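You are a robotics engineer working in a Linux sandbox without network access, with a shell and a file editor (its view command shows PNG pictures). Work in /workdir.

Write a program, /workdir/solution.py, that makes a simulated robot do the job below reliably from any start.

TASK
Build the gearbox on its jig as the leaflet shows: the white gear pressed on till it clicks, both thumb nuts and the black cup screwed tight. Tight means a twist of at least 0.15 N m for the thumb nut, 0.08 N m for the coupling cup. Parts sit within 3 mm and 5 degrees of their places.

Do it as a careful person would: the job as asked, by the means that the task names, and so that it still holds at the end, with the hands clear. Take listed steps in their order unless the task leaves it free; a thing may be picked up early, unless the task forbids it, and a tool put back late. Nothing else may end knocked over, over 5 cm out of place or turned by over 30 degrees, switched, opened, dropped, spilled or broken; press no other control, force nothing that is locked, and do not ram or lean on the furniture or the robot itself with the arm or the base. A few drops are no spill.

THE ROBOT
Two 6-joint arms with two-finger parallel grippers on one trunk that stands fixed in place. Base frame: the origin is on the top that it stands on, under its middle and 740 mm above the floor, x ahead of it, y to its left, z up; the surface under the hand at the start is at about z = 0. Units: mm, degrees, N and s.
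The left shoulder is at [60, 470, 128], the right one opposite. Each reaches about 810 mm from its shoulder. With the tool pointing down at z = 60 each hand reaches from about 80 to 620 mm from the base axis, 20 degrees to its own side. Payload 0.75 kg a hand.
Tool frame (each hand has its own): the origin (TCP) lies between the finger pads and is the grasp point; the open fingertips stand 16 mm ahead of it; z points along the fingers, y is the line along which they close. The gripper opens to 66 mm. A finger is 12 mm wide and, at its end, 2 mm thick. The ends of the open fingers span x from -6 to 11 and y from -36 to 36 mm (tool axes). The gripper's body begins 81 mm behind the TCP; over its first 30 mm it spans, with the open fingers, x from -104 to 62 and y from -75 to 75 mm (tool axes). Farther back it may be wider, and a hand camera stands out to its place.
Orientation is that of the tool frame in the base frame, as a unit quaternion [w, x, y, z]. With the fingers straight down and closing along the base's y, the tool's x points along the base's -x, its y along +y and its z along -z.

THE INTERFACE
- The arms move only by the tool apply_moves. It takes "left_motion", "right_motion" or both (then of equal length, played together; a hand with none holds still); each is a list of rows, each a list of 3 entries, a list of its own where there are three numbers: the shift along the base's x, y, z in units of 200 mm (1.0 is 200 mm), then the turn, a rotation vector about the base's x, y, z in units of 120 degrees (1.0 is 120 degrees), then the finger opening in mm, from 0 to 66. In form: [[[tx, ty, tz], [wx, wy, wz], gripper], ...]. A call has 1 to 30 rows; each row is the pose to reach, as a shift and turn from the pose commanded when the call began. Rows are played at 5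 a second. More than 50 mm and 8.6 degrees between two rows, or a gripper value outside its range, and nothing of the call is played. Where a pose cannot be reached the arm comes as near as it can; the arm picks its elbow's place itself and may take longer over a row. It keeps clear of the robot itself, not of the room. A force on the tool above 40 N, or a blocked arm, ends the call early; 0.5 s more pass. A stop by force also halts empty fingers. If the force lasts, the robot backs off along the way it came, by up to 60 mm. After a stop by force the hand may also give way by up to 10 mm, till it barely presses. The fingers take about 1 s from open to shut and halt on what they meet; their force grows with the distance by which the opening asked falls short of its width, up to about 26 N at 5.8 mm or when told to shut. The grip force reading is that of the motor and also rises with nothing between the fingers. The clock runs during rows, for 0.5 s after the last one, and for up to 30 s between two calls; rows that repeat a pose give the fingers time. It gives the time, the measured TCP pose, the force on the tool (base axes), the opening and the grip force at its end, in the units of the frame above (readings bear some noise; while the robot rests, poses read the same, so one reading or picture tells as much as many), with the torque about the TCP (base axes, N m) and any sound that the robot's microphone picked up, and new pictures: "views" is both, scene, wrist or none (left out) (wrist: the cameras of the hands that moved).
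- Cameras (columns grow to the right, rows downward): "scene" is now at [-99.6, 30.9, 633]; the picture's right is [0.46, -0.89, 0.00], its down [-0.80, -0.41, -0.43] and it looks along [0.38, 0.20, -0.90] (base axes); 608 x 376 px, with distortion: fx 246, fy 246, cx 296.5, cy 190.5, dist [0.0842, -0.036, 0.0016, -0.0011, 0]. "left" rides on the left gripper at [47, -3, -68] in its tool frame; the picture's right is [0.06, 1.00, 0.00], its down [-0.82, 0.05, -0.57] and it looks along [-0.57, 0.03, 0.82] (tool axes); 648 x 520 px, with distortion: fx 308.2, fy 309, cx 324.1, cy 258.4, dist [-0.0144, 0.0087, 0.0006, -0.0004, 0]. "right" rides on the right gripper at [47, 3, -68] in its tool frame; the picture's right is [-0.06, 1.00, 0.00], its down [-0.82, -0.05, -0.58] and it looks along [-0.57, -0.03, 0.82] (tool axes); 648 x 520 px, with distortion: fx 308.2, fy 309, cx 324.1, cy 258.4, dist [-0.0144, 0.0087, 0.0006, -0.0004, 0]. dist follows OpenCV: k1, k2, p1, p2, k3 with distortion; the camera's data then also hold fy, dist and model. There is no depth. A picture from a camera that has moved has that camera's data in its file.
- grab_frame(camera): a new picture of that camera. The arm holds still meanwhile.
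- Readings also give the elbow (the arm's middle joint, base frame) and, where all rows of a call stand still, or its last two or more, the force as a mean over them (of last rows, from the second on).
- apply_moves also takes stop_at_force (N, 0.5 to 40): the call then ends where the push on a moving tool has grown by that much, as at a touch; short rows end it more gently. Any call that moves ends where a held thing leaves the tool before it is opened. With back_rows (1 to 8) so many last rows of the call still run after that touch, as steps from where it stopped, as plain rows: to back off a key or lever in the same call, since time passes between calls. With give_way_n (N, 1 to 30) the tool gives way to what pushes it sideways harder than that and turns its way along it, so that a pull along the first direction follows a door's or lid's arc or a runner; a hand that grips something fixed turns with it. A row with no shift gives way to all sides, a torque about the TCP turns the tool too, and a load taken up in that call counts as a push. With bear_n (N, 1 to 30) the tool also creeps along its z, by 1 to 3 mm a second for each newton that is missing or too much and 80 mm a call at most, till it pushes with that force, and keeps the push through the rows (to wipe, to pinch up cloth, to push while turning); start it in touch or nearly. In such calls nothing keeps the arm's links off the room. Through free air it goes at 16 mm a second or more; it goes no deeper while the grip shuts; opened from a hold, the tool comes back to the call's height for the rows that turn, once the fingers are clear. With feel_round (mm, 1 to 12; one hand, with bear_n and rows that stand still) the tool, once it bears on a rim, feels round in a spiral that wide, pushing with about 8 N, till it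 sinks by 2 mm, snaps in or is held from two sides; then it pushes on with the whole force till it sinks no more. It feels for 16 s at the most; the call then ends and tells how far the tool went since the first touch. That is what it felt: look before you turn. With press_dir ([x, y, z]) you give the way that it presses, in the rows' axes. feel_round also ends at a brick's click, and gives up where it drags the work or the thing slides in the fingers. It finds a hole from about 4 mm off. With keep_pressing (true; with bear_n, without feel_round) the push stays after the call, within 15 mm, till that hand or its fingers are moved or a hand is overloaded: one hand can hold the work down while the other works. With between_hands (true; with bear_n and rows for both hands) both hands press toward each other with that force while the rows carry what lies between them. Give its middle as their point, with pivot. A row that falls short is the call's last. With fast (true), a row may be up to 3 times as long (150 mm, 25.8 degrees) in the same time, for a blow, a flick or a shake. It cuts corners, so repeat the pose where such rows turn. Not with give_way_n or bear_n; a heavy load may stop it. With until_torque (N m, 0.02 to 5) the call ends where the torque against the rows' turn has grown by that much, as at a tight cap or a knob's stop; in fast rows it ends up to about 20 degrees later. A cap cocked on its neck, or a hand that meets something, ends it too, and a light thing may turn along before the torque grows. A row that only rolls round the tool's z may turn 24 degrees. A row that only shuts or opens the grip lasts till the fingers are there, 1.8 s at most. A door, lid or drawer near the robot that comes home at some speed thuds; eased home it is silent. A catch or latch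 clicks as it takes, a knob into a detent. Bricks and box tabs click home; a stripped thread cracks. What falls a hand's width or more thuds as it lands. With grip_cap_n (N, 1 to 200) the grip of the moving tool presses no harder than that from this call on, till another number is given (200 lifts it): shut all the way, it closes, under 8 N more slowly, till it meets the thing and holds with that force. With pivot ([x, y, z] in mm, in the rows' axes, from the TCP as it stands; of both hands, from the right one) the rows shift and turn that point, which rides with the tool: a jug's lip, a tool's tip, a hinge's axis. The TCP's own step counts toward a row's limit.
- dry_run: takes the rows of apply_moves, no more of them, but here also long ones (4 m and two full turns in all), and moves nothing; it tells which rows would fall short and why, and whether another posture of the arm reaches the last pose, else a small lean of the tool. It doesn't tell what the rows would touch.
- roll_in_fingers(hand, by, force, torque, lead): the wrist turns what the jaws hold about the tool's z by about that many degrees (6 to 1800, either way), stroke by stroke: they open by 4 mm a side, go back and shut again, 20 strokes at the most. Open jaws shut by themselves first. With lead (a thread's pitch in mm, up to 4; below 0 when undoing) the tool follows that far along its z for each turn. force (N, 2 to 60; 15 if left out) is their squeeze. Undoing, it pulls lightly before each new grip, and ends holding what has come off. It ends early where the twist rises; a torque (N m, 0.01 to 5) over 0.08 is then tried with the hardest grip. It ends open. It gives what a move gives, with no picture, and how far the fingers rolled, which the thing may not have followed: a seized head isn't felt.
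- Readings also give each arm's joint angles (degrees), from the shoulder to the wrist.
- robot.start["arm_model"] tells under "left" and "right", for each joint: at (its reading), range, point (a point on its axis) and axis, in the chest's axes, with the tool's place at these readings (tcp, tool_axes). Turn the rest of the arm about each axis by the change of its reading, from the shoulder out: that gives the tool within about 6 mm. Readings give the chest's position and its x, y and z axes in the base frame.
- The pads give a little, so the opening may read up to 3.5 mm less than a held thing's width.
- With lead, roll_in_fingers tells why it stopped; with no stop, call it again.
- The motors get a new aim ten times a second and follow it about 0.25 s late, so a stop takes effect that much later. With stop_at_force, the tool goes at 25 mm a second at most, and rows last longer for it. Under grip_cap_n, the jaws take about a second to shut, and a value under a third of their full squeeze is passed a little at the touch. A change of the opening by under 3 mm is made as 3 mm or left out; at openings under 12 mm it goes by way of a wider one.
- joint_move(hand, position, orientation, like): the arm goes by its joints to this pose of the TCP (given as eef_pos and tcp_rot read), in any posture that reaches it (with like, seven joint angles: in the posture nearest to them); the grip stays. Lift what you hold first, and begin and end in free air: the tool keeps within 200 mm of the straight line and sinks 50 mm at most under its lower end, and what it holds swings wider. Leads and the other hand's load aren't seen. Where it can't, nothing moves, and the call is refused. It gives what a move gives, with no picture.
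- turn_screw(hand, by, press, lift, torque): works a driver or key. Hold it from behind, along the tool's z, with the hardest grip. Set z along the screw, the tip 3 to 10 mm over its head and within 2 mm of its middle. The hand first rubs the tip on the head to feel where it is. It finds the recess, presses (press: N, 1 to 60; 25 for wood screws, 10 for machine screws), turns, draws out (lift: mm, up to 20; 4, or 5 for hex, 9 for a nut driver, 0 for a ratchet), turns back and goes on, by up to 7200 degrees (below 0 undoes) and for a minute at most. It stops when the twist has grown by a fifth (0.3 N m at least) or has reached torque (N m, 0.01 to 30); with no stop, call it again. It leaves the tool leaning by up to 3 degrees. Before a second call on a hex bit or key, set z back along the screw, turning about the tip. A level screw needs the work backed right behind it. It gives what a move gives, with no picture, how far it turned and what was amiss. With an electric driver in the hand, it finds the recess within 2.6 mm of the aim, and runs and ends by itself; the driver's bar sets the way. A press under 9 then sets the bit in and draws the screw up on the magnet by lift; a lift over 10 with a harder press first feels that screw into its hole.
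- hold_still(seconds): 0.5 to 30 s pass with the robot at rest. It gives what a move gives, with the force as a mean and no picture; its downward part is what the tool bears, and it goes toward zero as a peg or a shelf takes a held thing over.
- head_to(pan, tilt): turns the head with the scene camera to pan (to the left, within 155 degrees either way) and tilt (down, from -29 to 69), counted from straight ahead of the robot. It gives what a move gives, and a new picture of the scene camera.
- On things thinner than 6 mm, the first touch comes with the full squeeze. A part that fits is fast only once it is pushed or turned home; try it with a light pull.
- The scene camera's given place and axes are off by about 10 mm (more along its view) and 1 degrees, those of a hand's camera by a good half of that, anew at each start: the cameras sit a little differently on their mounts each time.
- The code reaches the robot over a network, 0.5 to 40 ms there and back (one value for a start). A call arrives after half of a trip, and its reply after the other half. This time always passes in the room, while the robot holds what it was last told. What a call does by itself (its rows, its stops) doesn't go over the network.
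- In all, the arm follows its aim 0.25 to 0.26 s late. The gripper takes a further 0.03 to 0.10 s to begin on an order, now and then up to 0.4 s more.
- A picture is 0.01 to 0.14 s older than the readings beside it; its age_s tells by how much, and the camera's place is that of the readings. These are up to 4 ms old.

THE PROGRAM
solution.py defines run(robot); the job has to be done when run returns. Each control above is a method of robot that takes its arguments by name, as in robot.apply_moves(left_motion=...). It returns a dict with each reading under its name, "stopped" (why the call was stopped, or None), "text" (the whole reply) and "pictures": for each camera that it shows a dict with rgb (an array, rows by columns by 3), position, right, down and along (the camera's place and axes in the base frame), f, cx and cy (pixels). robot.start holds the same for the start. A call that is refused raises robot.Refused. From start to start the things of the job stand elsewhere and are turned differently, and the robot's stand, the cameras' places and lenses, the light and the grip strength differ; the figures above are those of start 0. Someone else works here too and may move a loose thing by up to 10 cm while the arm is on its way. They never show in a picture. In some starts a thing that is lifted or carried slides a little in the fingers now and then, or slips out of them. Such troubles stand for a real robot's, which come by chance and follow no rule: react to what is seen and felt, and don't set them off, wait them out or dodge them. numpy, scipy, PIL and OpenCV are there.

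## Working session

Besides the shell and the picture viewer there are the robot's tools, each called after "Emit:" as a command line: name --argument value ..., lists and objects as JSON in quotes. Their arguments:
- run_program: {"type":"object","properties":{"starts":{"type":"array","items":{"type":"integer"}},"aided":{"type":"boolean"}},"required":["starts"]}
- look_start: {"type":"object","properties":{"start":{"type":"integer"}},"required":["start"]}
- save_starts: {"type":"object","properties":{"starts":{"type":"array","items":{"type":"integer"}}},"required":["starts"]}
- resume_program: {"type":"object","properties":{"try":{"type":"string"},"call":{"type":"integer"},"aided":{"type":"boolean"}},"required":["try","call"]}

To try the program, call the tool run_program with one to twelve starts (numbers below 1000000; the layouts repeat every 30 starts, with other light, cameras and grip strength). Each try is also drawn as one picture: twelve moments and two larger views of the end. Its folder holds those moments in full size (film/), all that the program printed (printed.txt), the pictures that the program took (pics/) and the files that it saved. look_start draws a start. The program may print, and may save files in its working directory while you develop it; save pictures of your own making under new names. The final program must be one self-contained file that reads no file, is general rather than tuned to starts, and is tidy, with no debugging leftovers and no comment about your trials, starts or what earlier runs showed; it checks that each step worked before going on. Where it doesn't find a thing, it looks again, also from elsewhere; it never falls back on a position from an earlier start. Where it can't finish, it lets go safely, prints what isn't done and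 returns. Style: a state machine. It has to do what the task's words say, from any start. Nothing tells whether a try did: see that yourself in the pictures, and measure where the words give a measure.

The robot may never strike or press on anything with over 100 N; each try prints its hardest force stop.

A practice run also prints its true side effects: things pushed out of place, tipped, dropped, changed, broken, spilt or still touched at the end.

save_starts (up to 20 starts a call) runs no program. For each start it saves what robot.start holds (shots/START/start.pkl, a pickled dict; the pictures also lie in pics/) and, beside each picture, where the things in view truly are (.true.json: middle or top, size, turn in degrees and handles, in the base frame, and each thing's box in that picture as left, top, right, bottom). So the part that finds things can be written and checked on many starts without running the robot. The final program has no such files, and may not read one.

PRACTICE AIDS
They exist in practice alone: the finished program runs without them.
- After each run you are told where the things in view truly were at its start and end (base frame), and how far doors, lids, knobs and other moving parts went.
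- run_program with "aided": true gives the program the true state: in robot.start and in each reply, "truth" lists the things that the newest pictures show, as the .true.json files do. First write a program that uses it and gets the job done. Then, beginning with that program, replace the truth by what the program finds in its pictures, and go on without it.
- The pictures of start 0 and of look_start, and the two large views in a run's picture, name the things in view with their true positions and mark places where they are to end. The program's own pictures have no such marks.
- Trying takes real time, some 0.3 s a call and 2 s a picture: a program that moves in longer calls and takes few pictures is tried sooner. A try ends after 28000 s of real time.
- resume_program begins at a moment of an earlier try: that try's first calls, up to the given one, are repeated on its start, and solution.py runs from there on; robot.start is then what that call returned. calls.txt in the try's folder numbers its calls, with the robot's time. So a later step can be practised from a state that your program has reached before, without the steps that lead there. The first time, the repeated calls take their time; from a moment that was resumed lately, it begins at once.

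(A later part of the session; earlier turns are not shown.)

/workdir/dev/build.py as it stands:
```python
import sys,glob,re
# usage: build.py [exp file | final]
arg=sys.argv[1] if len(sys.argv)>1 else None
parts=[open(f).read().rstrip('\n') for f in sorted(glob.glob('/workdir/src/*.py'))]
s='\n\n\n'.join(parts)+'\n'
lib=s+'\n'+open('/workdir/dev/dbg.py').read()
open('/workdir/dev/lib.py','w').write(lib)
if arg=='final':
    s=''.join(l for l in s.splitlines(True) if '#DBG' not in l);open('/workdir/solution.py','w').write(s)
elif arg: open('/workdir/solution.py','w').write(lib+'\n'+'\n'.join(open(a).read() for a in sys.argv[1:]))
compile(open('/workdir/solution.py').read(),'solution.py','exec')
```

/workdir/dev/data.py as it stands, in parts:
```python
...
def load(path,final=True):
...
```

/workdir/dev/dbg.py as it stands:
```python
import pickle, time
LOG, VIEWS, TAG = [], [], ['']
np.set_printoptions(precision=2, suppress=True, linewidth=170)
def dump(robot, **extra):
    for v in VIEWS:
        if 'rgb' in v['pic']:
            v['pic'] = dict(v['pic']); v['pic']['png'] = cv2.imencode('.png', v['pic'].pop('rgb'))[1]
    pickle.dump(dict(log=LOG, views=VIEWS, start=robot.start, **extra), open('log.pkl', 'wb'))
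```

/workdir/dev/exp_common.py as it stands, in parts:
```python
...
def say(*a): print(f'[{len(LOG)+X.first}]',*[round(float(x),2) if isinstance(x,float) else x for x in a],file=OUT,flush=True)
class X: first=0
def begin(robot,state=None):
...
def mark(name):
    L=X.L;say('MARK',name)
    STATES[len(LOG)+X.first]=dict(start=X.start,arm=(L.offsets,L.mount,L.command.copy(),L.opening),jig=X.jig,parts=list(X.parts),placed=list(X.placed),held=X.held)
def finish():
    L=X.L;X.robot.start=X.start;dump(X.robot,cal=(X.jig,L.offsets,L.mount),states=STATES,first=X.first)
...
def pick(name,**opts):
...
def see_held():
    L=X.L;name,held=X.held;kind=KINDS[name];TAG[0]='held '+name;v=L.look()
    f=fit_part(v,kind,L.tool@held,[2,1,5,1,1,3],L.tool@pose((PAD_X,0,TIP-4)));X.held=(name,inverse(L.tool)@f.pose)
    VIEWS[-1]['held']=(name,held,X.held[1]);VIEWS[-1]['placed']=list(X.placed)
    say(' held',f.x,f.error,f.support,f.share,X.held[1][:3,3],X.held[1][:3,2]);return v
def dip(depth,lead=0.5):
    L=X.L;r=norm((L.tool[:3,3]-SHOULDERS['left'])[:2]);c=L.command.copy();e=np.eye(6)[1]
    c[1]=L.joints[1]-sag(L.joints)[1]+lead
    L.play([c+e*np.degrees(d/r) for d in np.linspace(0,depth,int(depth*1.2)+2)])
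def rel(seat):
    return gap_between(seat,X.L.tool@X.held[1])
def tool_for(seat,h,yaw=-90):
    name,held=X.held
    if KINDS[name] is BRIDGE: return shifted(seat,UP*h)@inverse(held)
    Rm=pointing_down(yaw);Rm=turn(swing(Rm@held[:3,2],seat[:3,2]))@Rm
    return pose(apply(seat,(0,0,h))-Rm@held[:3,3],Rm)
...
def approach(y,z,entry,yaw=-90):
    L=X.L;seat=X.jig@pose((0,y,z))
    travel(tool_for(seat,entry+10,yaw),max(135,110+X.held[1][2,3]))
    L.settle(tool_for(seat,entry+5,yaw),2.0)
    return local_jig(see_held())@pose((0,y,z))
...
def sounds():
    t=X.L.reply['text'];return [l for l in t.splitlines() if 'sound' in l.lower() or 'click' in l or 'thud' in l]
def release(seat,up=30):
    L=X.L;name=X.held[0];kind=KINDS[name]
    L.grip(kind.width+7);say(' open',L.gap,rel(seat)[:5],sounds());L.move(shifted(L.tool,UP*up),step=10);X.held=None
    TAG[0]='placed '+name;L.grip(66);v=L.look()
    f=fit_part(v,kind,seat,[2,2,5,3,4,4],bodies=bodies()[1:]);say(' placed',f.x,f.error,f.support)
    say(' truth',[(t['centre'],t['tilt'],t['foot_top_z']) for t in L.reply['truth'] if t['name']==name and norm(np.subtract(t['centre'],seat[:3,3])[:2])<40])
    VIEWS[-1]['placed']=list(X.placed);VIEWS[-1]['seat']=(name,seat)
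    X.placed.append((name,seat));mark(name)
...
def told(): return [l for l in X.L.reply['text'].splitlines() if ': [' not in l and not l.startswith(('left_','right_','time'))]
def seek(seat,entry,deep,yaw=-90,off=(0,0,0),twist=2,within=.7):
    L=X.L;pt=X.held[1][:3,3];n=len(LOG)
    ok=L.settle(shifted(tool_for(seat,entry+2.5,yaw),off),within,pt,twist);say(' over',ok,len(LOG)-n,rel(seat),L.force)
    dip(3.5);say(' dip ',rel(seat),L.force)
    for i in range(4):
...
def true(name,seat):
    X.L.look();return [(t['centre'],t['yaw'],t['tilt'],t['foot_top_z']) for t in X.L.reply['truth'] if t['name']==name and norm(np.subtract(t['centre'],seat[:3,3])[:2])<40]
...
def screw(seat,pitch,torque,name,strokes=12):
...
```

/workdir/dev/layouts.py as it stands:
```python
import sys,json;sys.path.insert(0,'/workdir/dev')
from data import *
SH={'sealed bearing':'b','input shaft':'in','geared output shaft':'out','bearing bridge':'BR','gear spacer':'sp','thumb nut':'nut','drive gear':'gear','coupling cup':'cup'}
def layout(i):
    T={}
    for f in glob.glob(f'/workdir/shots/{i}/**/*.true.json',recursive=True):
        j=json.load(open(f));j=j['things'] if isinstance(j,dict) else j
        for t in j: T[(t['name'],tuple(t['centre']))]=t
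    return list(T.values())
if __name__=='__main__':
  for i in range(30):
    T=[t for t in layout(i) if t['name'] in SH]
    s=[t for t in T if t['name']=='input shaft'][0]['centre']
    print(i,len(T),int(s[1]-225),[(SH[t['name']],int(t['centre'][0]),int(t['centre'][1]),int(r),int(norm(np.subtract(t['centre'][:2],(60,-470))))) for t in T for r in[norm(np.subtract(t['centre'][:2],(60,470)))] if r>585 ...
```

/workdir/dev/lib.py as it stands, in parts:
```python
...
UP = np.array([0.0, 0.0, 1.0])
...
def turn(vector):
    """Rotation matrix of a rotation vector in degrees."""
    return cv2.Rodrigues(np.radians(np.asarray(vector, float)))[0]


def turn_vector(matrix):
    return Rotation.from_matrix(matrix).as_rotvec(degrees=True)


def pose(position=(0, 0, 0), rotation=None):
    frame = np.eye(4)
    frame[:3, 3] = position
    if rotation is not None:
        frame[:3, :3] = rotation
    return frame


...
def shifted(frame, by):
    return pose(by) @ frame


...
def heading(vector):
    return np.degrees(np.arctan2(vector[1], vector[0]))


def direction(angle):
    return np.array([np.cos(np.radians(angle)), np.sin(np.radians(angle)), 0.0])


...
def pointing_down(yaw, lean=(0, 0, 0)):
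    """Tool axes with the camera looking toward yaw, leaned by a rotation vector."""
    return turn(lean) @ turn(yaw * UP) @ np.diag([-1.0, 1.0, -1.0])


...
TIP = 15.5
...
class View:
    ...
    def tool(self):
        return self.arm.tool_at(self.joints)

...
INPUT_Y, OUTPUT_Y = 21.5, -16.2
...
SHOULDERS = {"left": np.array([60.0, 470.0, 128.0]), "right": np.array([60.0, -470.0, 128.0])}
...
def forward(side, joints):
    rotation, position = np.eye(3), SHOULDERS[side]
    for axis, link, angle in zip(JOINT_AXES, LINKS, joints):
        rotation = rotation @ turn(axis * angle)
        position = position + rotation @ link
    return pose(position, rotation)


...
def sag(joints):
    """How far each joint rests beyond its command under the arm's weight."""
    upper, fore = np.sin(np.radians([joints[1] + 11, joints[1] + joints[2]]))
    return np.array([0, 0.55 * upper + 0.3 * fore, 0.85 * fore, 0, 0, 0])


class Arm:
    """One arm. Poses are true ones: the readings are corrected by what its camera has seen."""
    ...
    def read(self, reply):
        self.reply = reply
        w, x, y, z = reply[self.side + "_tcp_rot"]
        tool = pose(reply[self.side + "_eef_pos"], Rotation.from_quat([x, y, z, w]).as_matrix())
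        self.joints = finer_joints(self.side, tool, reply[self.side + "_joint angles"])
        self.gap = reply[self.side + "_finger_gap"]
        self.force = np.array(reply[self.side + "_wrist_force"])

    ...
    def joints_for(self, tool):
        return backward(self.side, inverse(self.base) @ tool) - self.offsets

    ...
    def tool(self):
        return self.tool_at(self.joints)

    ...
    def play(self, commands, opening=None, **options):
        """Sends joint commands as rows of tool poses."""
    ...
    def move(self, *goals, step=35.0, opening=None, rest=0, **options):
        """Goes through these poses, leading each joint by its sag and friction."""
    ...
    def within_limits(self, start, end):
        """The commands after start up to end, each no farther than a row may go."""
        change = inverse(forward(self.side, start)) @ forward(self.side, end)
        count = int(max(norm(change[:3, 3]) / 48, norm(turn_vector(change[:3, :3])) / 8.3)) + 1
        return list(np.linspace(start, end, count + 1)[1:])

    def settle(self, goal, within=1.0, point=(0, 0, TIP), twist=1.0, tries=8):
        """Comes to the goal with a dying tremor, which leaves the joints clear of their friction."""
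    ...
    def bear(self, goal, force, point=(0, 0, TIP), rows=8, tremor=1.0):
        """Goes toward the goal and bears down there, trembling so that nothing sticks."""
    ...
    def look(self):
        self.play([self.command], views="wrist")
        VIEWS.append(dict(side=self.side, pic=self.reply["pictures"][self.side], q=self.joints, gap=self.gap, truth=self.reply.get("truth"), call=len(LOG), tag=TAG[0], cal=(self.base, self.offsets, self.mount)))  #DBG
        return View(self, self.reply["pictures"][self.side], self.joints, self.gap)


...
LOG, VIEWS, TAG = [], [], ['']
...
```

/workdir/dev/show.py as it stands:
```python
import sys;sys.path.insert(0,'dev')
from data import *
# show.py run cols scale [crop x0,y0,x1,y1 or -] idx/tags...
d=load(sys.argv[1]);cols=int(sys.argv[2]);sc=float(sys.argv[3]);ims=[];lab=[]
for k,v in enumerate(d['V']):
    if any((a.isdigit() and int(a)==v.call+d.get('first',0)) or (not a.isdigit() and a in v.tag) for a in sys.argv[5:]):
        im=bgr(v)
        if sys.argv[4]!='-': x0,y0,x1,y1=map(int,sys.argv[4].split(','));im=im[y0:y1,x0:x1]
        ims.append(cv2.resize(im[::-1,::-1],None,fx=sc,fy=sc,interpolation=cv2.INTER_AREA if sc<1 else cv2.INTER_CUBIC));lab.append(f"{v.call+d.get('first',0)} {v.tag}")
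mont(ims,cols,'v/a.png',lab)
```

```bash
cd /workdir && cat > dev/exp4.py <<'EOF'
def run(robot):
    try:
        begin(robot,('/workdir/runs/020_start23/log.pkl',489));L=X.L;L.command=L.joints-sag(L.joints)
        X.parts.append(('sealed bearing',pose((304,501.5,0))));X.placed.pop(-2)
        pick('sealed bearing');seat=approach(OUTPUT_Y+.5,54,16);seek(seat,16,10);seek(seat,4,2.5);release(seat,35)
        pick('gear spacer');seat=approach(INPUT_Y+.5,62,27)
        L.settle(tool_for(seat,29),.7,X.held[1][:3,3],2);dip(6);say(rel(seat));seek(seat,11,5);release(seat,35)
        pick('drive gear');seat=approach(INPUT_Y+.5,70,19);mark('hover')
        L.settle(tool_for(seat,21),.7,X.held[1][:3,3],2);dip(6);say(rel(seat))
        L.settle(tool_for(seat,7),.7,X.held[1][:3,3],2);mark('gear on')
        for f in(3,15,22,26,30,34):
            L.bear(tool_for(seat,2),f,X.held[1][:3,3]);say(f,rel(seat),L.force,told());c=sounds();say(true('drive gear',seat))
            if c: break
        see_held();L.bear(tool_for(seat,1),0,X.held[1][:3,3]);say(true('drive gear',seat))
        release(seat,35)
        pick('coupling cup');seat=approach(INPUT_Y+.5,79,10);mark('hover')
        seek(seat,10,5);say(true('coupling cup',seat));screw(seat,1.25,.1,'coupling cup',7)
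    finally: finish()
EOF
python dev/build.py dev/exp_common.py dev/exp4.py
```

```text
(no output)
```

Emit:
resume_program --try "020_start23" --call 489 --aided true

```text
start 23: the program ran to its end; ended at 1267 s after 189 calls; force stops 0; side effects: none; picture: runs/023_start23/film.png
truly, at the start (base frame, mm): sealed bearing middle [446.0, 98.0, 4.0], turned 91.0 degrees; sealed bearing middle [306.0, 471.0, 4.0], turned -13.0 degrees; sealed bearing middle [318.0, 424.0, 4.0], turned 6.0 degrees; sealed bearing middle [412.0, 181.0, 4.0], turned -100.0 degrees; input shaft middle [410.0, 495.0, 43.0], turned -90.0 degrees; geared output shaft middle [327.0, 583.0, 29.0], turned 146.0 degrees; bearing bridge middle [185.0, 107.0, 6.0], turned -126.0 degrees; gear spacer middle [449.0, 246.0, 4.0], turned -157.0 degrees; thumb nut middle [407.0, 253.0, 7.0], turned -98.0 degrees; thumb nut middle [407.0, 33.0, 7.0], turned 109.0 degrees; drive gear middle [217.0, 274.0, 5.0], turned -17.0 degrees; coupling cup middle [378.0, 133.0, 14.0], turned -24.0 degrees; car leaflet middle [626.0, -420.0, 133.0], turned -90.0 degrees; yellow-ringed slick tyre middle [425.0, -256.0, 24.0], turned -90.0 degrees; engine cowl middle [335.0, -260.0, 18.0], turned -90.0 degrees; gearbox leaflet middle [611.0, 301.0, 133.0], turned -92.0 degrees
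truly, at the end (base frame, mm): sealed bearing middle [335.0, 254.0, 58.0], turned -90.0 degrees; sealed bearing middle [335.0, 292.0, 58.0], turned -138.0 degrees; geared output shaft middle [335.0, 254.0, 42.0], turned 38.0 degrees; bearing bridge middle [335.0, 271.0, 52.0], turned -90.0 degrees; thumb nut middle [335.0, 210.0, 60.0], turned 158.0 degrees; thumb nut middle [335.0, 332.0, 60.0], turned 131.0 degrees; drive gear middle [335.0, 292.0, 75.0], turned -127.0 degrees; coupling cup middle [335.0, 292.0, 97.0], turned 96.0 degrees; gearbox leaflet middle [611.0, 301.0, 133.0], turned -92.0 degrees; engine cowl middle [335.0, -260.0, 18.0], turned -90.0 degrees; yellow-ringed slick tyre middle [425.0, -256.0, 24.0], turned -90.0 degrees; car leaflet middle [626.0, -420.0, 133.0], turned -90.0 degrees; front aerofoil middle [239.0, -215.0, 8.0], turned -90.0 degrees; left side pod middle [321.0, -175.0, 12.0], turned -90.0 degrees; red-ringed slick tyre middle [425.0, -180.0, 24.0], turned -90.0 degrees
truly, parts that move: spares box right back ear turns from 90 (shut) to 0 (open) degrees: 0 at the start, 0 to 0 on the way, 0 at the end; spares box right lid wing turns from 90 (shut) to 0 (open) degrees: 0 at the start, 0 to 0 on the way, 0 at the end; spares box right side turns from 90 (shut) to 0 (open) degrees: 0 at the start, 0 to 0 on the way, 0 at the end
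```

```bash
cd /workdir && grep -v -e held -e jig -e settled -e MARK runs/023_start23/out.txt | cut -c1-200
```

```text
[491] pick sealed bearing [304.  501.5   0. ] 7.36 [-2.33 -0.27 -0.  ] 1.0
[497]  gap 25.1 27.3 [ 0.11 -0.24  0.07 -0.1  -0.06 -0.2 ]
[505]  over True 2 [ -0.02  -0.13  19.04  -0.17  -0.1  -97.7 ] [ 4.1 -2.8  0.1]
[506]  dip  [  0.61  -0.03  16.78   0.04   0.11 -97.68] [-2.8  2.6  1.9]
[507]  scr  False [  2.51  -1.48  16.23   0.46  -0.94 -97.62] [ 1.7 -0.9  5.8] []
[508]  scr  False [ -0.44   0.8    6.01   0.36  -0.58 -97.47] [ 1.4 -0.8  4.5] []
[513]  over True 5 [ -0.04   0.07   6.15  -0.04  -0.17 -97.41] [-0.2  0.3 -1.2]
[514]  dip  [ -0.89   0.39   3.29  -0.19   0.46 -97.41] [-6.8  5.9 -1.9]
[515]  scr  False [  0.52  -0.15   3.55  -0.19   0.27 -97.18] [-1.1  1.4  4.3] []
[516]  scr  False [ -0.    -0.22   2.35  -0.34   0.21 -97.23] [-0.1  0.8  6. ] []
[517]  open 33.1 [ 1.29 -1.09  2.17 -0.27 -0.24] []
[520]  placed [-0.05  0.14 -0.    0.12 -0.59  0.12] [0.17 0.31 5.   0.48 1.26 1.3 ] 0.99
[520]  truth [([335.0, 254.0, 58.0], 0, [54.0, 62.0]), ([335.0, 292.0, 58.0], 0, [54.0, 62.0])]
[522] pick gear spacer [440.36 247.71   0.  ] -30.3 [-0.28  0.28  0.  ] 0.81
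[531]  gap 15.0 28.0 [ 0.3  -0.1   0.4  -0.02 -0.04  0.  ]
[539] [  -0.9     0.35   22.14   -1.11    0.82 -126.74]
[541]  over True 2 [  -0.05    0.5    13.5    -0.06   -0.03 -126.85] [ 6.  -4.1 -0.4]
[542]  dip  [  -0.24   -0.01   11.64   -0.31    0.07 -127.  ] [-4.2  1.4  1.1]
[543]  scr  False [   1.36   -0.93    5.8    -0.06   -0.78 -127.01] [-0.2 -0.1  3.6] []
[544]  scr  True [   1.15   -1.07   -0.25   -0.04   -0.63 -127.09] [-0.3  1.   5.2] []
[545]  open 23.0 [ 1.73 -1.17 -0.38  0.16 -0.73] []
[548]  placed [ 0.15  0.34 -0.    3.22 -4.54  0.5 ] [0.36 0.42 5.   0.91 1.81 2.7 ] 0.48
[548]  truth [([335.0, 292.0, 66.0], 0, [62.0, 70.0])]
[550] pick drive gear [208.31 275.35   0.  ] -52.69 [ 0.07 -0.1  15.  ] 0.93
[558]  gap 40.5 27.8 [-0.51  0.32  0.14  0.14  0.2  -0.19]
[569] [-0.22 -0.26 16.28  0.92  0.69 80.82]
[571] 3 [ 0.19 -0.13  2.83 -0.16  0.28 80.78] [ 0.7 -1.5  1.9] []
[572] [([335.0, 291.0, 76.0], -54.0, 1, [71.0, 81.0])]
[573] 15 [-0.04  0.34  1.35  0.01  0.55 80.77] [ 2.5 -2.3 18.3] ['heard: snap']
[574] [([335.0, 292.0, 75.0], -54.0, 0, [70.0, 79.0])]
[575] 22 [-0.57  0.44  0.87  0.07  0.59 80.9 ] [ 3.9 -2.5 19.8] []
[576] [([335.0, 292.0, 75.0], -54.0, 0, [70.0, 79.0])]
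[577] 26 [-0.52  0.56 -2.09  0.23  0.62 80.99] [ 4.4 -1.8 20.8] []
[578] [([334.0, 292.0, 75.0], -53.0, 0, [70.0, 79.0])]
[579] 30 [-1.07  0.8  -3.24  0.44  0.69 80.85] [ 0.9 -0.6 16.9] []
[580] [([334.0, 292.0, 75.0], -53.0, 0, [70.0, 80.0])]
[581] 34 [-0.88  1.58 -7.21  0.64  0.82 80.85] [ 8.5 -4.3 21.6] []
[582] [([334.0, 292.0, 75.0], -52.0, 0, [70.0, 79.0])]
[585] [([335.0, 291.0, 78.0], -51.0, 2, [73.0, 83.0])]
[586]  open 48.3 [-0.4   3.09 -3.74  0.7   0.46] []
[589]  placed [ 0.25  0.52  9.68  1.69 -0.31 -0.2 ] [0.11 0.23 0.23 0.35 0.74 0.75] 1.0
[589]  truth [([335.0, 292.0, 75.0], 0, [70.0, 79.0])]
[591] pick coupling cup [369.53 134.6    0.  ] -47.3 [ 0.42  0.1  -0.  ] 0.63
[600]  gap 19.9 28.2 [ 0.2  -0.01  0.2  -0.   -0.01  0.01]
[613]  over True 8 [-0.1   0.47 12.33 -0.05 -0.23 23.78] [ 1.3  0.2 -3.1]
[614]  dip  [ 0.04 -0.32 11.88  0.1   0.17 23.74] [-7.8  5.3  4.8]
[615]  scr  False [ 2.42 -1.64 11.93 -0.49 -0.23 23.66] [ 1.7 -1.3  6.4] []
[616]  scr  False [-0.28  0.21  7.36 -0.41 -0.27 23.73] [ 3.1 -2.2  6.3] []
[617]  scr  True [-0.24  0.01  7.24 -0.43 -0.29 23.44] [ 2.  -1.7  6.4] []
[618]  scr  True [ 0.02 -0.08  7.24 -0.44 -0.43 23.57] [ 3.  -2.2  9.1] []
[619] [([335.0, 292.0, 98.0], -66.0, 0, [84.0, 113.0])]
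[620]   roll [-2.06 -1.85 14.59] [ 2.83 -1.67] 153.8 1.36 [ 3.2 -4.1  7.2] -0.06 19.9 27.9 []
[621] 5.89 [([336.0, 290.0, 98.0], -167.0, 2, [84.0, 113.0])]
[628]   roll [-2.55 -1.23 15.49] [ 0.   -0.05] 154.3 0.39 [ 6.4 -5.   3.6] 0.0 19.8 28.0 []
[629] 4.81 [([336.0, 291.0, 98.0], -111.0, 2, [84.0, 112.0])]
[635]   roll [-2.49 -1.28 14.77] [-0.11  0.01] 153.9 0.73 [ 7.3 -5.5  4.5] 0.04 19.0 28.3 []
[636] 3.74 [([336.0, 291.0, 98.0], -55.0, 1, [83.0, 112.0])]
[641]   roll [-2.21 -1.12 13.31] [0.01 0.03] 154.2 0.38 [ 5.4 -5.7  2.2] 0.02 18.8 27.8 []
[642] 2.67 [([336.0, 291.0, 97.0], -8.0, 1, [83.0, 112.0])]
[647]   roll [-2.73 -1.11 12.63] [0.07 0.19] 153.8 0.67 [ 6.1 -5.2  3.7] 0.0 19.0 27.8 []
[648] 1.6 [([336.0, 291.0, 97.0], 39.0, 1, [83.0, 111.0])]
[653]   roll [-2.85 -1.03 11.34] [ 0.25 -0.  ] 153.9 0.84 [ 6.4 -6.9  2.3] 0.02 18.8 28.6 []
[654] 0.52 [([336.0, 291.0, 97.0], 82.0, 2, [83.0, 112.0])]
[661]   roll [-2.35 -1.34 11.2 ] [-0.05 -0.13] 153.9 0.63 [ 7.1 -5.5  4.6] 0.04 19.0 28.5 []
[662] -0.55 [([336.0, 291.0, 97.0], 129.0, 1, [83.0, 111.0])]
[666]   fine 68.2 0.1 [-5.   4.1 -0.1] 0.01 19.0 27.6 []
[667]   fine 72.2 0.08 [-2.3  2.  -0.6] -0.05 19.0 27.8 []
[668]   fine 76.2 0.05 [ 0.4 -0.3  1.4] 0.0 19.0 27.7 []
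[669]   fine 79.8 0.41 [ 0.9 -0.9  0.7] 0.04 19.0 28.1 []
[670]   fine 84.5 -0.25 [-1.7  0.6  0.6] -0.04 19.0 27.8 []
[671]   fine 88.0 0.26 [-1.4  1.5  1. ] -0.03 19.0 28.1 []
[672]   fine 92.1 0.13 [-0.2  0.7  1. ] -0.04 19.0 27.8 []
[673]   fine 96.1 0.14 [ 0.3 -1.3  0.1] -0.03 19.0 28.0 []
[674] [([334.0, 292.0, 97.0], 96.0, 1, [83.0, 111.0])]
```

```bash
cd /workdir && python - <<'EOF'
import pickle
s=pickle.load(open('shots/23/start.pkl','rb'))
m=s['arm_model']['right']
for k,v in m.items():
    if isinstance(v,list) and isinstance(v[0],dict):
        for j in v: print(j)
    else: print(k,v)
print(s['text'][:300]);print([k for k in s])
EOF
ls runs/023_start23/film; python dev/layouts.py | awk '{print $1":"$3}' | tr '\n' ' '
```

```text
at [0.07, -3.77, 0.0, 99.15, 0.08, 85.39, 0.12]
range [[-175.0, 175.0], [-104.0, 70.0], [0.0, 0.0], [2.0, 178.0], [-175.0, 175.0], [-105.0, 126.0], [-175.0, 175.0]]
point [[60.0, -470.0, -48.0], [60.0, -470.0, 0.0], [60.0, -470.0, 0.0], [99.7, -470.0, 303.3], [298.8, -469.7, 284.6], [398.3, -469.6, 275.2], [396.9, -469.4, 170.4]]
axis [[0.0, 0.0, 1.0], [-0.0012, 1.0, 0.0], [0.0, 0.0, 0.0], [-0.0012, 1.0, 0.0], [0.9956, 0.0012, -0.0937], [-0.0011, 1.0, 0.0014], [-0.0134, 0.0014, -0.9999]]
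slides [False, False, False, False, False, False, False]
tcp [395.7, -469.3, 75.5]
tool_axes [[-0.9999, 0.0018, 0.0126], [0.0018, 1.0, 0.0014], [-0.0126, 0.0014, -0.9999]]
time: 0.0
left_eef_pos: [332.7, 300.2, 238.9]
left_tcp_rot: [-0.006, 0.001, 1.0, 0.004]
left_wrist_force: [-0.3, 0.7, -0.1]
left_moment: [0.03, -0.02, 0.02]
left_finger_gap: 65.9
left_finger_force: 0.0
left_joint angles: [31.9, -6.6, 0.0, 95.5, 0.0, 92.0, 31.8]
left_elbow: [81.0, 457.0, 432.9]
right
['stopped', 'text', 'time', 'left_eef_pos', 'left_tcp_rot', 'left_wrist_force', 'left_moment', 'left_finger_gap', 'left_finger_force', 'left_joint angles', 'left_elbow', 'right_eef_pos', 'right_tcp_rot', 'right_wrist_force', 'right_moment', 'right_finger_gap', 'right_finger_force', 'right_joint angles', 'right_elbow', 'chest position', 'chest axes', 'head pan, tilt', 'pictures', 'arm_model']
00_897s.png
01_944s.png
02_944s.png
03_997s.png
04_1051s.png
05_1051s.png
06_1107s.png
07_1107s.png
08_1166s.png
09_1227s.png
10_1227s.png
11_1267s.png
0:220 1:220 2:120 3:270 4:220 5:220 6:220 7:220 8:220 9:170 10:220 11:220 12:220 13:120 14:270 15:220 16:220 17:220 18:220 19:220 20:170 21:170 22:220 23:270 24:120 25:220 26:120 27:220 28:220 29:170 
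```

View /workdir/runs/023_start23/film.png

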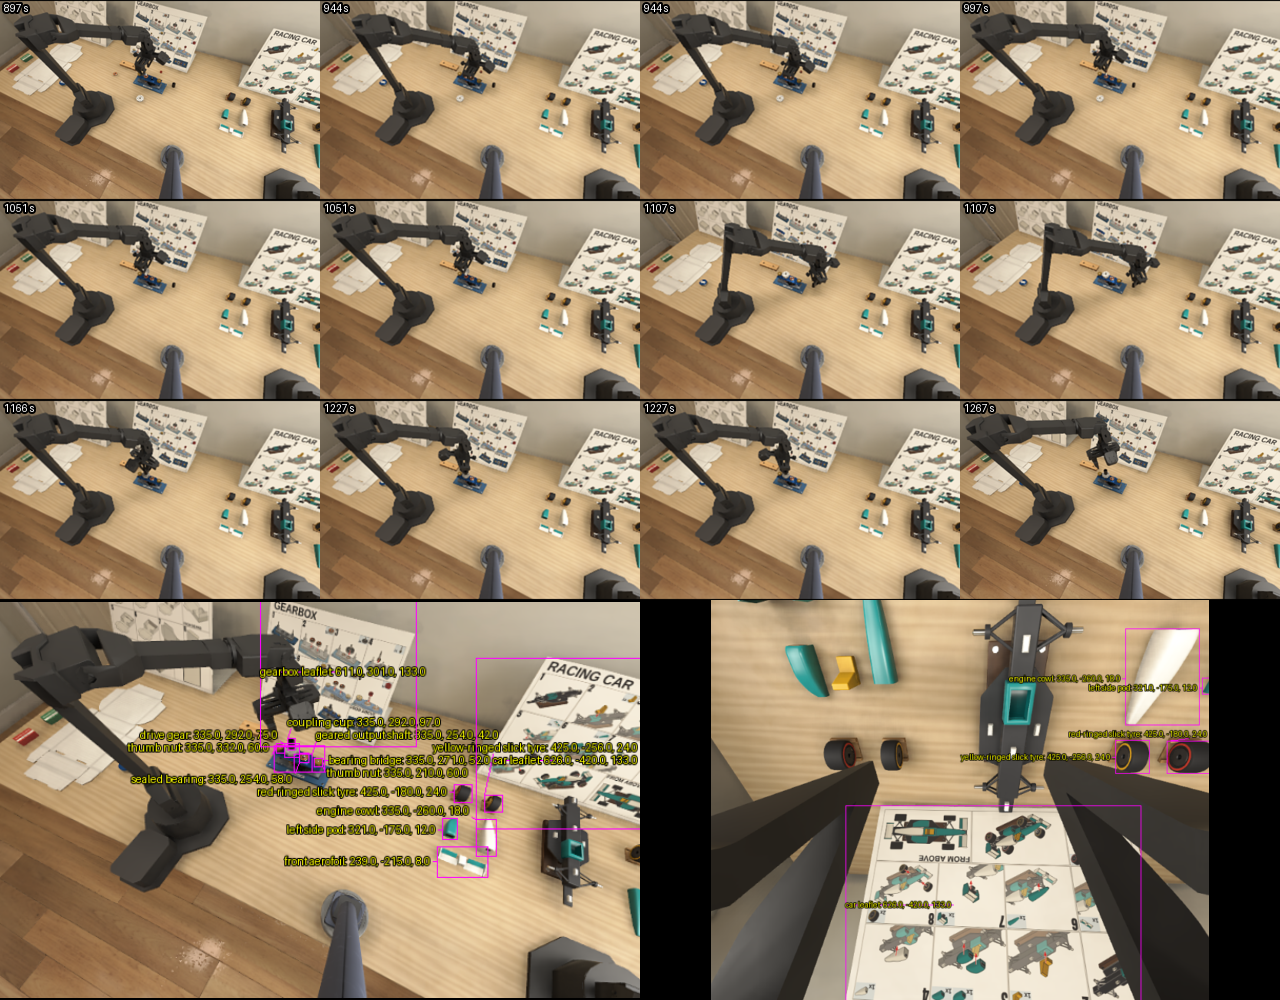

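```bash
cd /workdir && cat > dev/exp5.py <<'EOF'
def hold_pose(c,pitch,rollang,short=0,side=0):
    b=heading(c-SHOULDERS['right'])+side
    Rm=turn(b*UP)@turn((0,90+pitch,0))@turn(UP*rollang)
    return pose(c-short*direction(b)-Rm@(4,0,TIP),Rm)
def dry(robot,L,R,lp,rp):
    def rows(A,ps):
        s=forward(A.side,A.command);return [[((T[:3,3]-s[:3,3])/200).tolist(),(turn_vector(T[:3,:3]@s[:3,:3].T)/120).tolist(),g] for T,g in ps]
    k={}
    if lp: k['left_motion']=rows(L,lp)
    if rp: k['right_motion']=rows(R,rp)
    try: return robot.dry_run(**k)
    except robot.Refused as e: return {'text':'REFUSED '+str(e)}
def jmove(A,q,opening=None):
    cs=A.within_limits(A.command,q-sag(q));n=int(max(abs(q-A.command))/5)+1
    cs=list(np.linspace(A.command,q-sag(q),max(n,int(len(cs)*1.5))+1)[1:])
    for i in range(0,len(cs),20):
        A.play(cs[i:i+20],opening)
    say(A.side,q,A.joints,[l for l in A.reply['text'].splitlines() if ': [' not in l and not l.startswith(('left_','right_','time'))])
def run(robot):
    L=X.L=Arm(robot,'left');R=Arm(robot,'right');X.robot=robot;X.start=robot.start;X.jig=np.eye(4)
    try:
        L.move(pose((300,150,200),pointing_down(0)));TAG[0]='hand'
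        R.move(shifted(R.tool,[0,0,20]),pose((330,-470,260),pointing_down(0)))
        jmove(R,np.array([68,-20,110,0,-30,0]));R.look()
        jmove(R,np.array([68,-5,100,0,-35,0]));R.look()
        for yaw in(-22,-112,-202):
            L.move(pose((300,150,200),pointing_down(yaw)),opening=27);R.look()
        c=np.array([335,242,75.]);up=UP*120
        L.move(pose(c+up+UP*37,pointing_down(-110)))
        jmove(R,np.array([68,-5,100,0,15,170]),48)
        for pitch in(20,28,35):
            T=hold_pose(c+up,pitch,170)
            r=dry(robot,L,R,None,[(shifted(T,-s*direction(69)),48) for s in(100,60,50,40,30,20,10,0)]);say(pitch,r['text'],[k for k in r])
    finally: finish()
EOF
python dev/build.py dev/exp_common.py dev/exp5.py
```

```text
(no output)
```

Emit:
run_program --starts '[0]' --aided true

```text
start 0: the program ran to its end; ended at 35 s after 19 calls; force stops 0; side effects: none; picture: runs/024_start0/film.png
truly, at the start (base frame, mm): sealed bearing middle [465.0, 271.0, 4.0], turned 163.0 degrees; sealed bearing middle [279.0, 496.0, 4.0], turned -120.0 degrees; sealed bearing middle [282.0, 46.0, 4.0], turned -81.0 degrees; sealed bearing middle [384.0, 72.0, 4.0], turned -101.0 degrees; input shaft middle [410.0, 445.0, 43.0], turned -90.0 degrees; geared output shaft middle [194.0, 297.0, 29.0], turned -163.0 degrees; bearing bridge middle [172.0, -83.0, 6.0], turned -98.0 degrees; gear spacer middle [248.0, 147.0, 4.0], turned 73.0 degrees; thumb nut middle [200.0, 369.0, 7.0], turned 26.0 degrees; thumb nut middle [337.0, 355.0, 7.0], turned 131.0 degrees; drive gear middle [217.0, 80.0, 5.0], turned -170.0 degrees; coupling cup middle [239.0, -55.0, 14.0], turned -79.0 degrees; yellow-ringed slick tyre middle [425.0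, -306.0, 24.0], turned -90.0 degrees; car leaflet middle [626.0, -470.0, 133.0], turned -90.0 degrees; engine cowl middle [335.0, -310.0, 18.0], turned -90.0 degrees; red-ringed slick tyre middle [425.0, -230.0, 24.0], turned -90.0 degrees
truly, at the end (base frame, mm): sealed bearing middle [465.0, 271.0, 4.0], turned 163.0 degrees; sealed bearing middle [279.0, 496.0, 4.0], turned -120.0 degrees; sealed bearing middle [282.0, 46.0, 4.0], turned -81.0 degrees; sealed bearing middle [384.0, 72.0, 4.0], turned -101.0 degrees; input shaft middle [410.0, 445.0, 43.0], turned -90.0 degrees; geared output shaft middle [194.0, 297.0, 29.0], turned -163.0 degrees; bearing bridge middle [172.0, -83.0, 6.0], turned -98.0 degrees; gear spacer middle [248.0, 147.0, 4.0], turned 73.0 degrees; thumb nut middle [200.0, 369.0, 7.0], turned 26.0 degrees; thumb nut middle [337.0, 355.0, 7.0], turned 131.0 degrees; drive gear middle [217.0, 80.0, 5.0], turned -170.0 degrees; coupling cup middle [239.0, -55.0, 14.0], turned -79.0 degrees; gearbox leaflet middle [610.0, 262.0, 133.0], turned -91.0 degrees; left side pod middle [321.0, -225.0, 12.0], turned -90.0 degrees; front aerofoil middle [239.0, -265.0, 8.0], turned -90.0 degrees
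```

```bash
cd /workdir && cat runs/024_start0/out.txt | cut -c1-900; python dev/show.py 024_start0 3 0.7 - hand
```

```text
[4] right [ 68 -20 110   0 -30   0] [ 68.05 -19.63 109.76   0.63 -29.42  -0.45] []
[6] right [ 68  -5 100   0 -35   0] [ 68.44  -5.33 100.4    1.05 -34.23  -0.98] []
[16] right [ 68  -5 100   0  15 170] [ 68.28  -5.   100.19  -0.07  13.74 170.14] []
[16] 20 every row is in reach ['stopped', 'text', 'every row is in reach', 'truth', 'pictures']
[16] 28 every row is in reach ['stopped', 'text', 'every row is in reach', 'truth', 'pictures']
[16] 35 right hand would fall short: row 8 (row 8: the arm is stretched; short by 6.0 mm and 0.0 degrees; no clear posture reaches the last pose from here; it does with the tool turned by [29.0, -8.0, 4.0] degrees about the base axes) ['stopped', 'text', 'right hand would fall short', 'truth', 'pictures']
```

View /workdir/v/a.png

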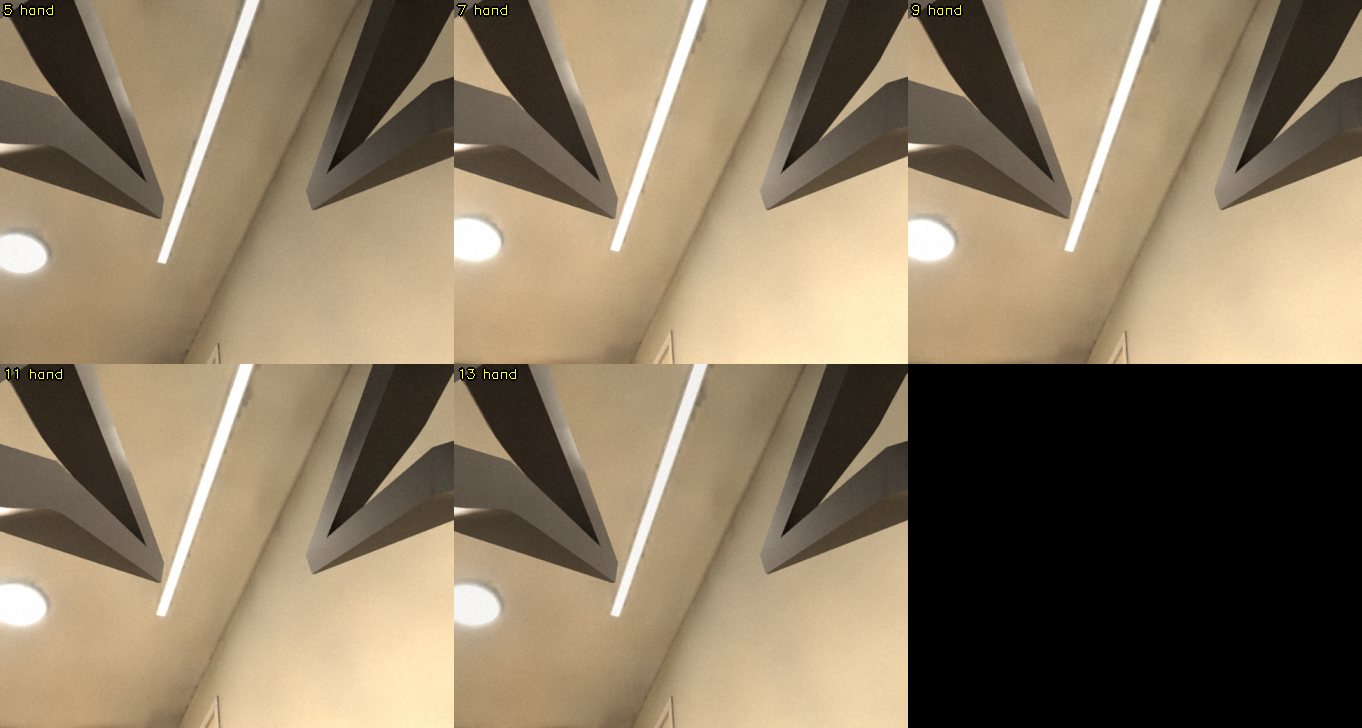

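```bash
cd /workdir && python - <<'EOF'
s=open('dev/exp5.py').read()
open('dev/exp_two.py','w').write(s[:s.index('def run')])
open('dev/exp5.py','w').write('''def run(robot):
    L=X.L=Arm(robot,'left');R=Arm(robot,'right');X.robot=robot;X.start=robot.start;X.jig=np.eye(4)
    try:
        L.move(pose((300,150,200),pointing_down(0)));TAG[0]='hand'
        R.move(shifted(R.tool,[0,0,20]),pose((330,-470,260),pointing_down(0)))
        jmove(R,np.array([68,-25,130,0,-45,170]))
        for yaw in(-22,-112,-202):
            L.move(pose((300,150,200),pointing_down(yaw)),opening=27);R.look()
        c=np.array([335,242,75.]);up=UP*120
        L.move(pose(c+up+UP*37,pointing_down(-110)))
        jmove(R,np.array([68,-5,100,0,15,170]),48)
        for pitch in(20,28):
            T=hold_pose(c+up,pitch,170)
            r=dry(robot,L,R,None,[(shifted(T,-100*direction(69)),48)]+[(shifted(T,UP*s),48) for s in range(0,60,5)]);say(pitch,r['text'])
        for pitch in(20,28):
            T=hold_pose(c+up,pitch,170);jmove(R,R.joints_for(T),41);R.look()
            r=dry(robot,L,R,[(pose(c+up+UP*37,pointing_down(y)),27) for y in list(range(-110,-200,-30))+list(range(-200,121,20))],None);say(pitch,r['text'])
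            for y in range(-200,121,40):
                L.move(pose(c+up+UP*37,pointing_down(y)));R.read(L.reply);say(y,L.tool[:3,3],R.tool[:3,3],L.force,R.force,told())
                if y in(-120,-40,80): robot.grab_frame(camera='scene')
            L.move(pose(c+up+UP*37,pointing_down(-110)))
    finally: finish()
''')
EOF
python dev/build.py dev/exp_common.py dev/exp_two.py dev/exp5.py
```

```text
(no output)
```

Emit:
run_program --starts '[0]' --aided true

```text
start 0: the program ran to its end; ended at 91 s after 48 calls; force stops 0; side effects: none; picture: runs/025_start0/film.png
truly, at the start (base frame, mm): sealed bearing middle [465.0, 271.0, 4.0], turned 163.0 degrees; sealed bearing middle [279.0, 496.0, 4.0], turned -120.0 degrees; sealed bearing middle [282.0, 46.0, 4.0], turned -81.0 degrees; sealed bearing middle [384.0, 72.0, 4.0], turned -101.0 degrees; input shaft middle [410.0, 445.0, 43.0], turned -90.0 degrees; geared output shaft middle [194.0, 297.0, 29.0], turned -163.0 degrees; bearing bridge middle [172.0, -83.0, 6.0], turned -98.0 degrees; gear spacer middle [248.0, 147.0, 4.0], turned 73.0 degrees; thumb nut middle [200.0, 369.0, 7.0], turned 26.0 degrees; thumb nut middle [337.0, 355.0, 7.0], turned 131.0 degrees; drive gear middle [217.0, 80.0, 5.0], turned -170.0 degrees; coupling cup middle [239.0, -55.0, 14.0], turned -79.0 degrees; yellow-ringed slick tyre middle [425.0, -306.0, 24.0], turned -90.0 degrees; car leaflet middle [626.0, -470.0, 133.0], turned -90.0 degrees; engine cowl middle [335.0, -310.0, 18.0], turned -90.0 degrees; red-ringed slick tyre middle [425.0, -230.0, 24.0], turned -90.0 degrees
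truly, at the end (base frame, mm): sealed bearing middle [465.0, 271.0, 4.0], turned 163.0 degrees; sealed bearing middle [279.0, 496.0, 4.0], turned -120.0 degrees; sealed bearing middle [282.0, 46.0, 4.0], turned -81.0 degrees; sealed bearing middle [384.0, 72.0, 4.0], turned -101.0 degrees; input shaft middle [410.0, 445.0, 43.0], turned -90.0 degrees; geared output shaft middle [194.0, 297.0, 29.0], turned -163.0 degrees; bearing bridge middle [172.0, -83.0, 6.0], turned -98.0 degrees; gear spacer middle [248.0, 147.0, 4.0], turned 73.0 degrees; thumb nut middle [200.0, 369.0, 7.0], turned 26.0 degrees; thumb nut middle [337.0, 355.0, 7.0], turned 131.0 degrees; drive gear middle [217.0, 80.0, 5.0], turned -170.0 degrees; coupling cup middle [239.0, -55.0, 14.0], turned -79.0 degrees; gearbox leaflet middle [610.0, 262.0, 133.0], turned -91.0 degrees
```

```bash
cd /workdir && cat runs/025_start0/out.txt | cut -c1-900; python dev/show.py 025_start0 3 0.7 - hand; ls runs/025_start0/pics
```

```text
[4] right [ 68 -25 130   0 -45 170] [ 68.37 -23.84 129.49   0.71 -45.59 168.93] []
[12] right [ 68  -5 100   0  15 170] [ 68.22  -5.18 100.77   0.8   14.01 169.1 ] []
[12] 20 every row is in reach
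[12] 28 right hand would fall short: row 12, 13 (row 12: the arm is stretched; short by 6.0 mm and 0.0 degrees; no clear posture reaches the last pose from here; it does with the tool turned by [28.0, -8.0, 5.0] degrees about the base axes)
[13] right [ 68.81  47.19  47.26   0.25  15.55 169.74] [ 68.72  46.37  48.9   -0.5   14.51 170.71] []
[14] 20 left hand would fall short: row 18, 19, 20 (row 18: joint 6 at its end (1 is at the shoulder); short by 1.0 mm and 66.0 degrees; another posture of the arm reaches the last pose)
[15] -200 [334.99 241.5  232.1 ] [330.79 224.88 197.4 ] [-1.7  1.1 -5. ] [ -6.7 -16.9  -1.1] []
[16] -160 [335.7 241.6 232.5] [330.69 225.08 197.5 ] [-2.2  1.5 -1.1] [ -7.3 -14.2   0.1] []
[17] -120 [335.4  241.09 230.69] [330.59 225.27 197.59] [-1.   1.1 -0.3] [ -5.4 -12.7   0. ] []
[18] -80 [335.3 241.6 231. ] [330.5 225.4 197.8] [-1.   0.4 -3. ] [ -4.8 -11.6  -0.4] []
[19] -40 [335.   241.51 232.8 ] [330.41 225.52 197.7 ] [ 5.3 -4.6  0.3] [ -4.  -10.6   0.5] []
[20] 0 [335.21 241.59 232.31] [330.39 225.69 197.6 ] [ 6.7 -5.9  4.7] [-4.8 -9.6 -0.1] []
[21] 40 [335.1  241.91 231.99] [330.3 225.8 197.5] [ 2.8 -3.9  1.5] [-3.6 -7.7  1.6] []
[22] 80 [335.41 241.6  229.6 ] [330.3 225.9 197.4] [ 8.7 -8.3  5.1] [-3.3 -6.8  1.1] []
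[23] 120 [335.39 241.41 231.29] [330.11 226.01 197.1 ] [-1.5  1.2 -4.9] [-3.2 -6.6  0.6] []
[26] right [ 68.81  51.75  33.36   0.11  32.89 169.87] [ 68.86  50.36  36.13  -0.19  30.89 170.13] []
[27] 28 left hand would fall short: row 18, 19, 20 (row 18: joint 6 at its end (1 is at the shoulder); short by 1.0 mm and 66.0 degrees; another posture of the arm reaches the last pose)
[28] -200 [335.   243.3  228.99] [325.29 226.98 195.71] [-1.1  1.1 -0.7] [ -5.5 -14.3  -2.2] []
[29] -160 [334.3  240.71 229.2 ] [327.4  226.2  196.29] [-5.8  5.  -5.3] [ -4.4 -12.9  -1.6] []
[30] -120 [335.11 241.71 230.89] [328.7  225.69 196.69] [-5.   3.9 -3.3] [ -4.  -11.2  -0.7] []
[31] -80 [335.91 242.71 230.82] [328.7 225.9 196.9] [-5.3  4.3 -3.6] [-3.2 -9.7 -1.8] []
[32] -40 [335.31 242.5  231.31] [328.7  225.98 197.  ] [ 0.7  0.  -3.9] [-2.2 -9.2 -1. ] []
[33] 0 [335.8  241.52 232.59] [328.6  226.09 197.09] [ 0.4 -0.9 -1.9] [-3.  -7.5 -0.6] []
[34] 40 [335.6  241.31 231.59] [328.6  226.11 197.2 ] [ 5.5 -4.8  1.7] [-3.3 -5.7 -0.6] []
[35] 80 [334.81 242.   230.81] [328.61 226.22 197.2 ] [ 8.2 -7.3  2.7] [-1.4 -5.5  0. ] []
[36] 120 [334.49 241.91 232.18] [328.61 226.22 197.2 ] [-0.5 -0.2 -5.7] [-2.2 -4.4  0.4] []
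000_left.json
000_left.png
000_right.json
000_right.png
000_scene.json
000_scene.png
007_right.json
007_right.png
010_right.json
010_right.png
013_right.json
013_right.png
020_right.json
020_right.png
026_scene.json
026_scene.png
029_scene.json
029_scene.png
034_scene.json
034_scene.png
040_right.json
040_right.png
046_scene.json
046_scene.png
049_scene.json
049_scene.png
054_scene.json
054_scene.png
```

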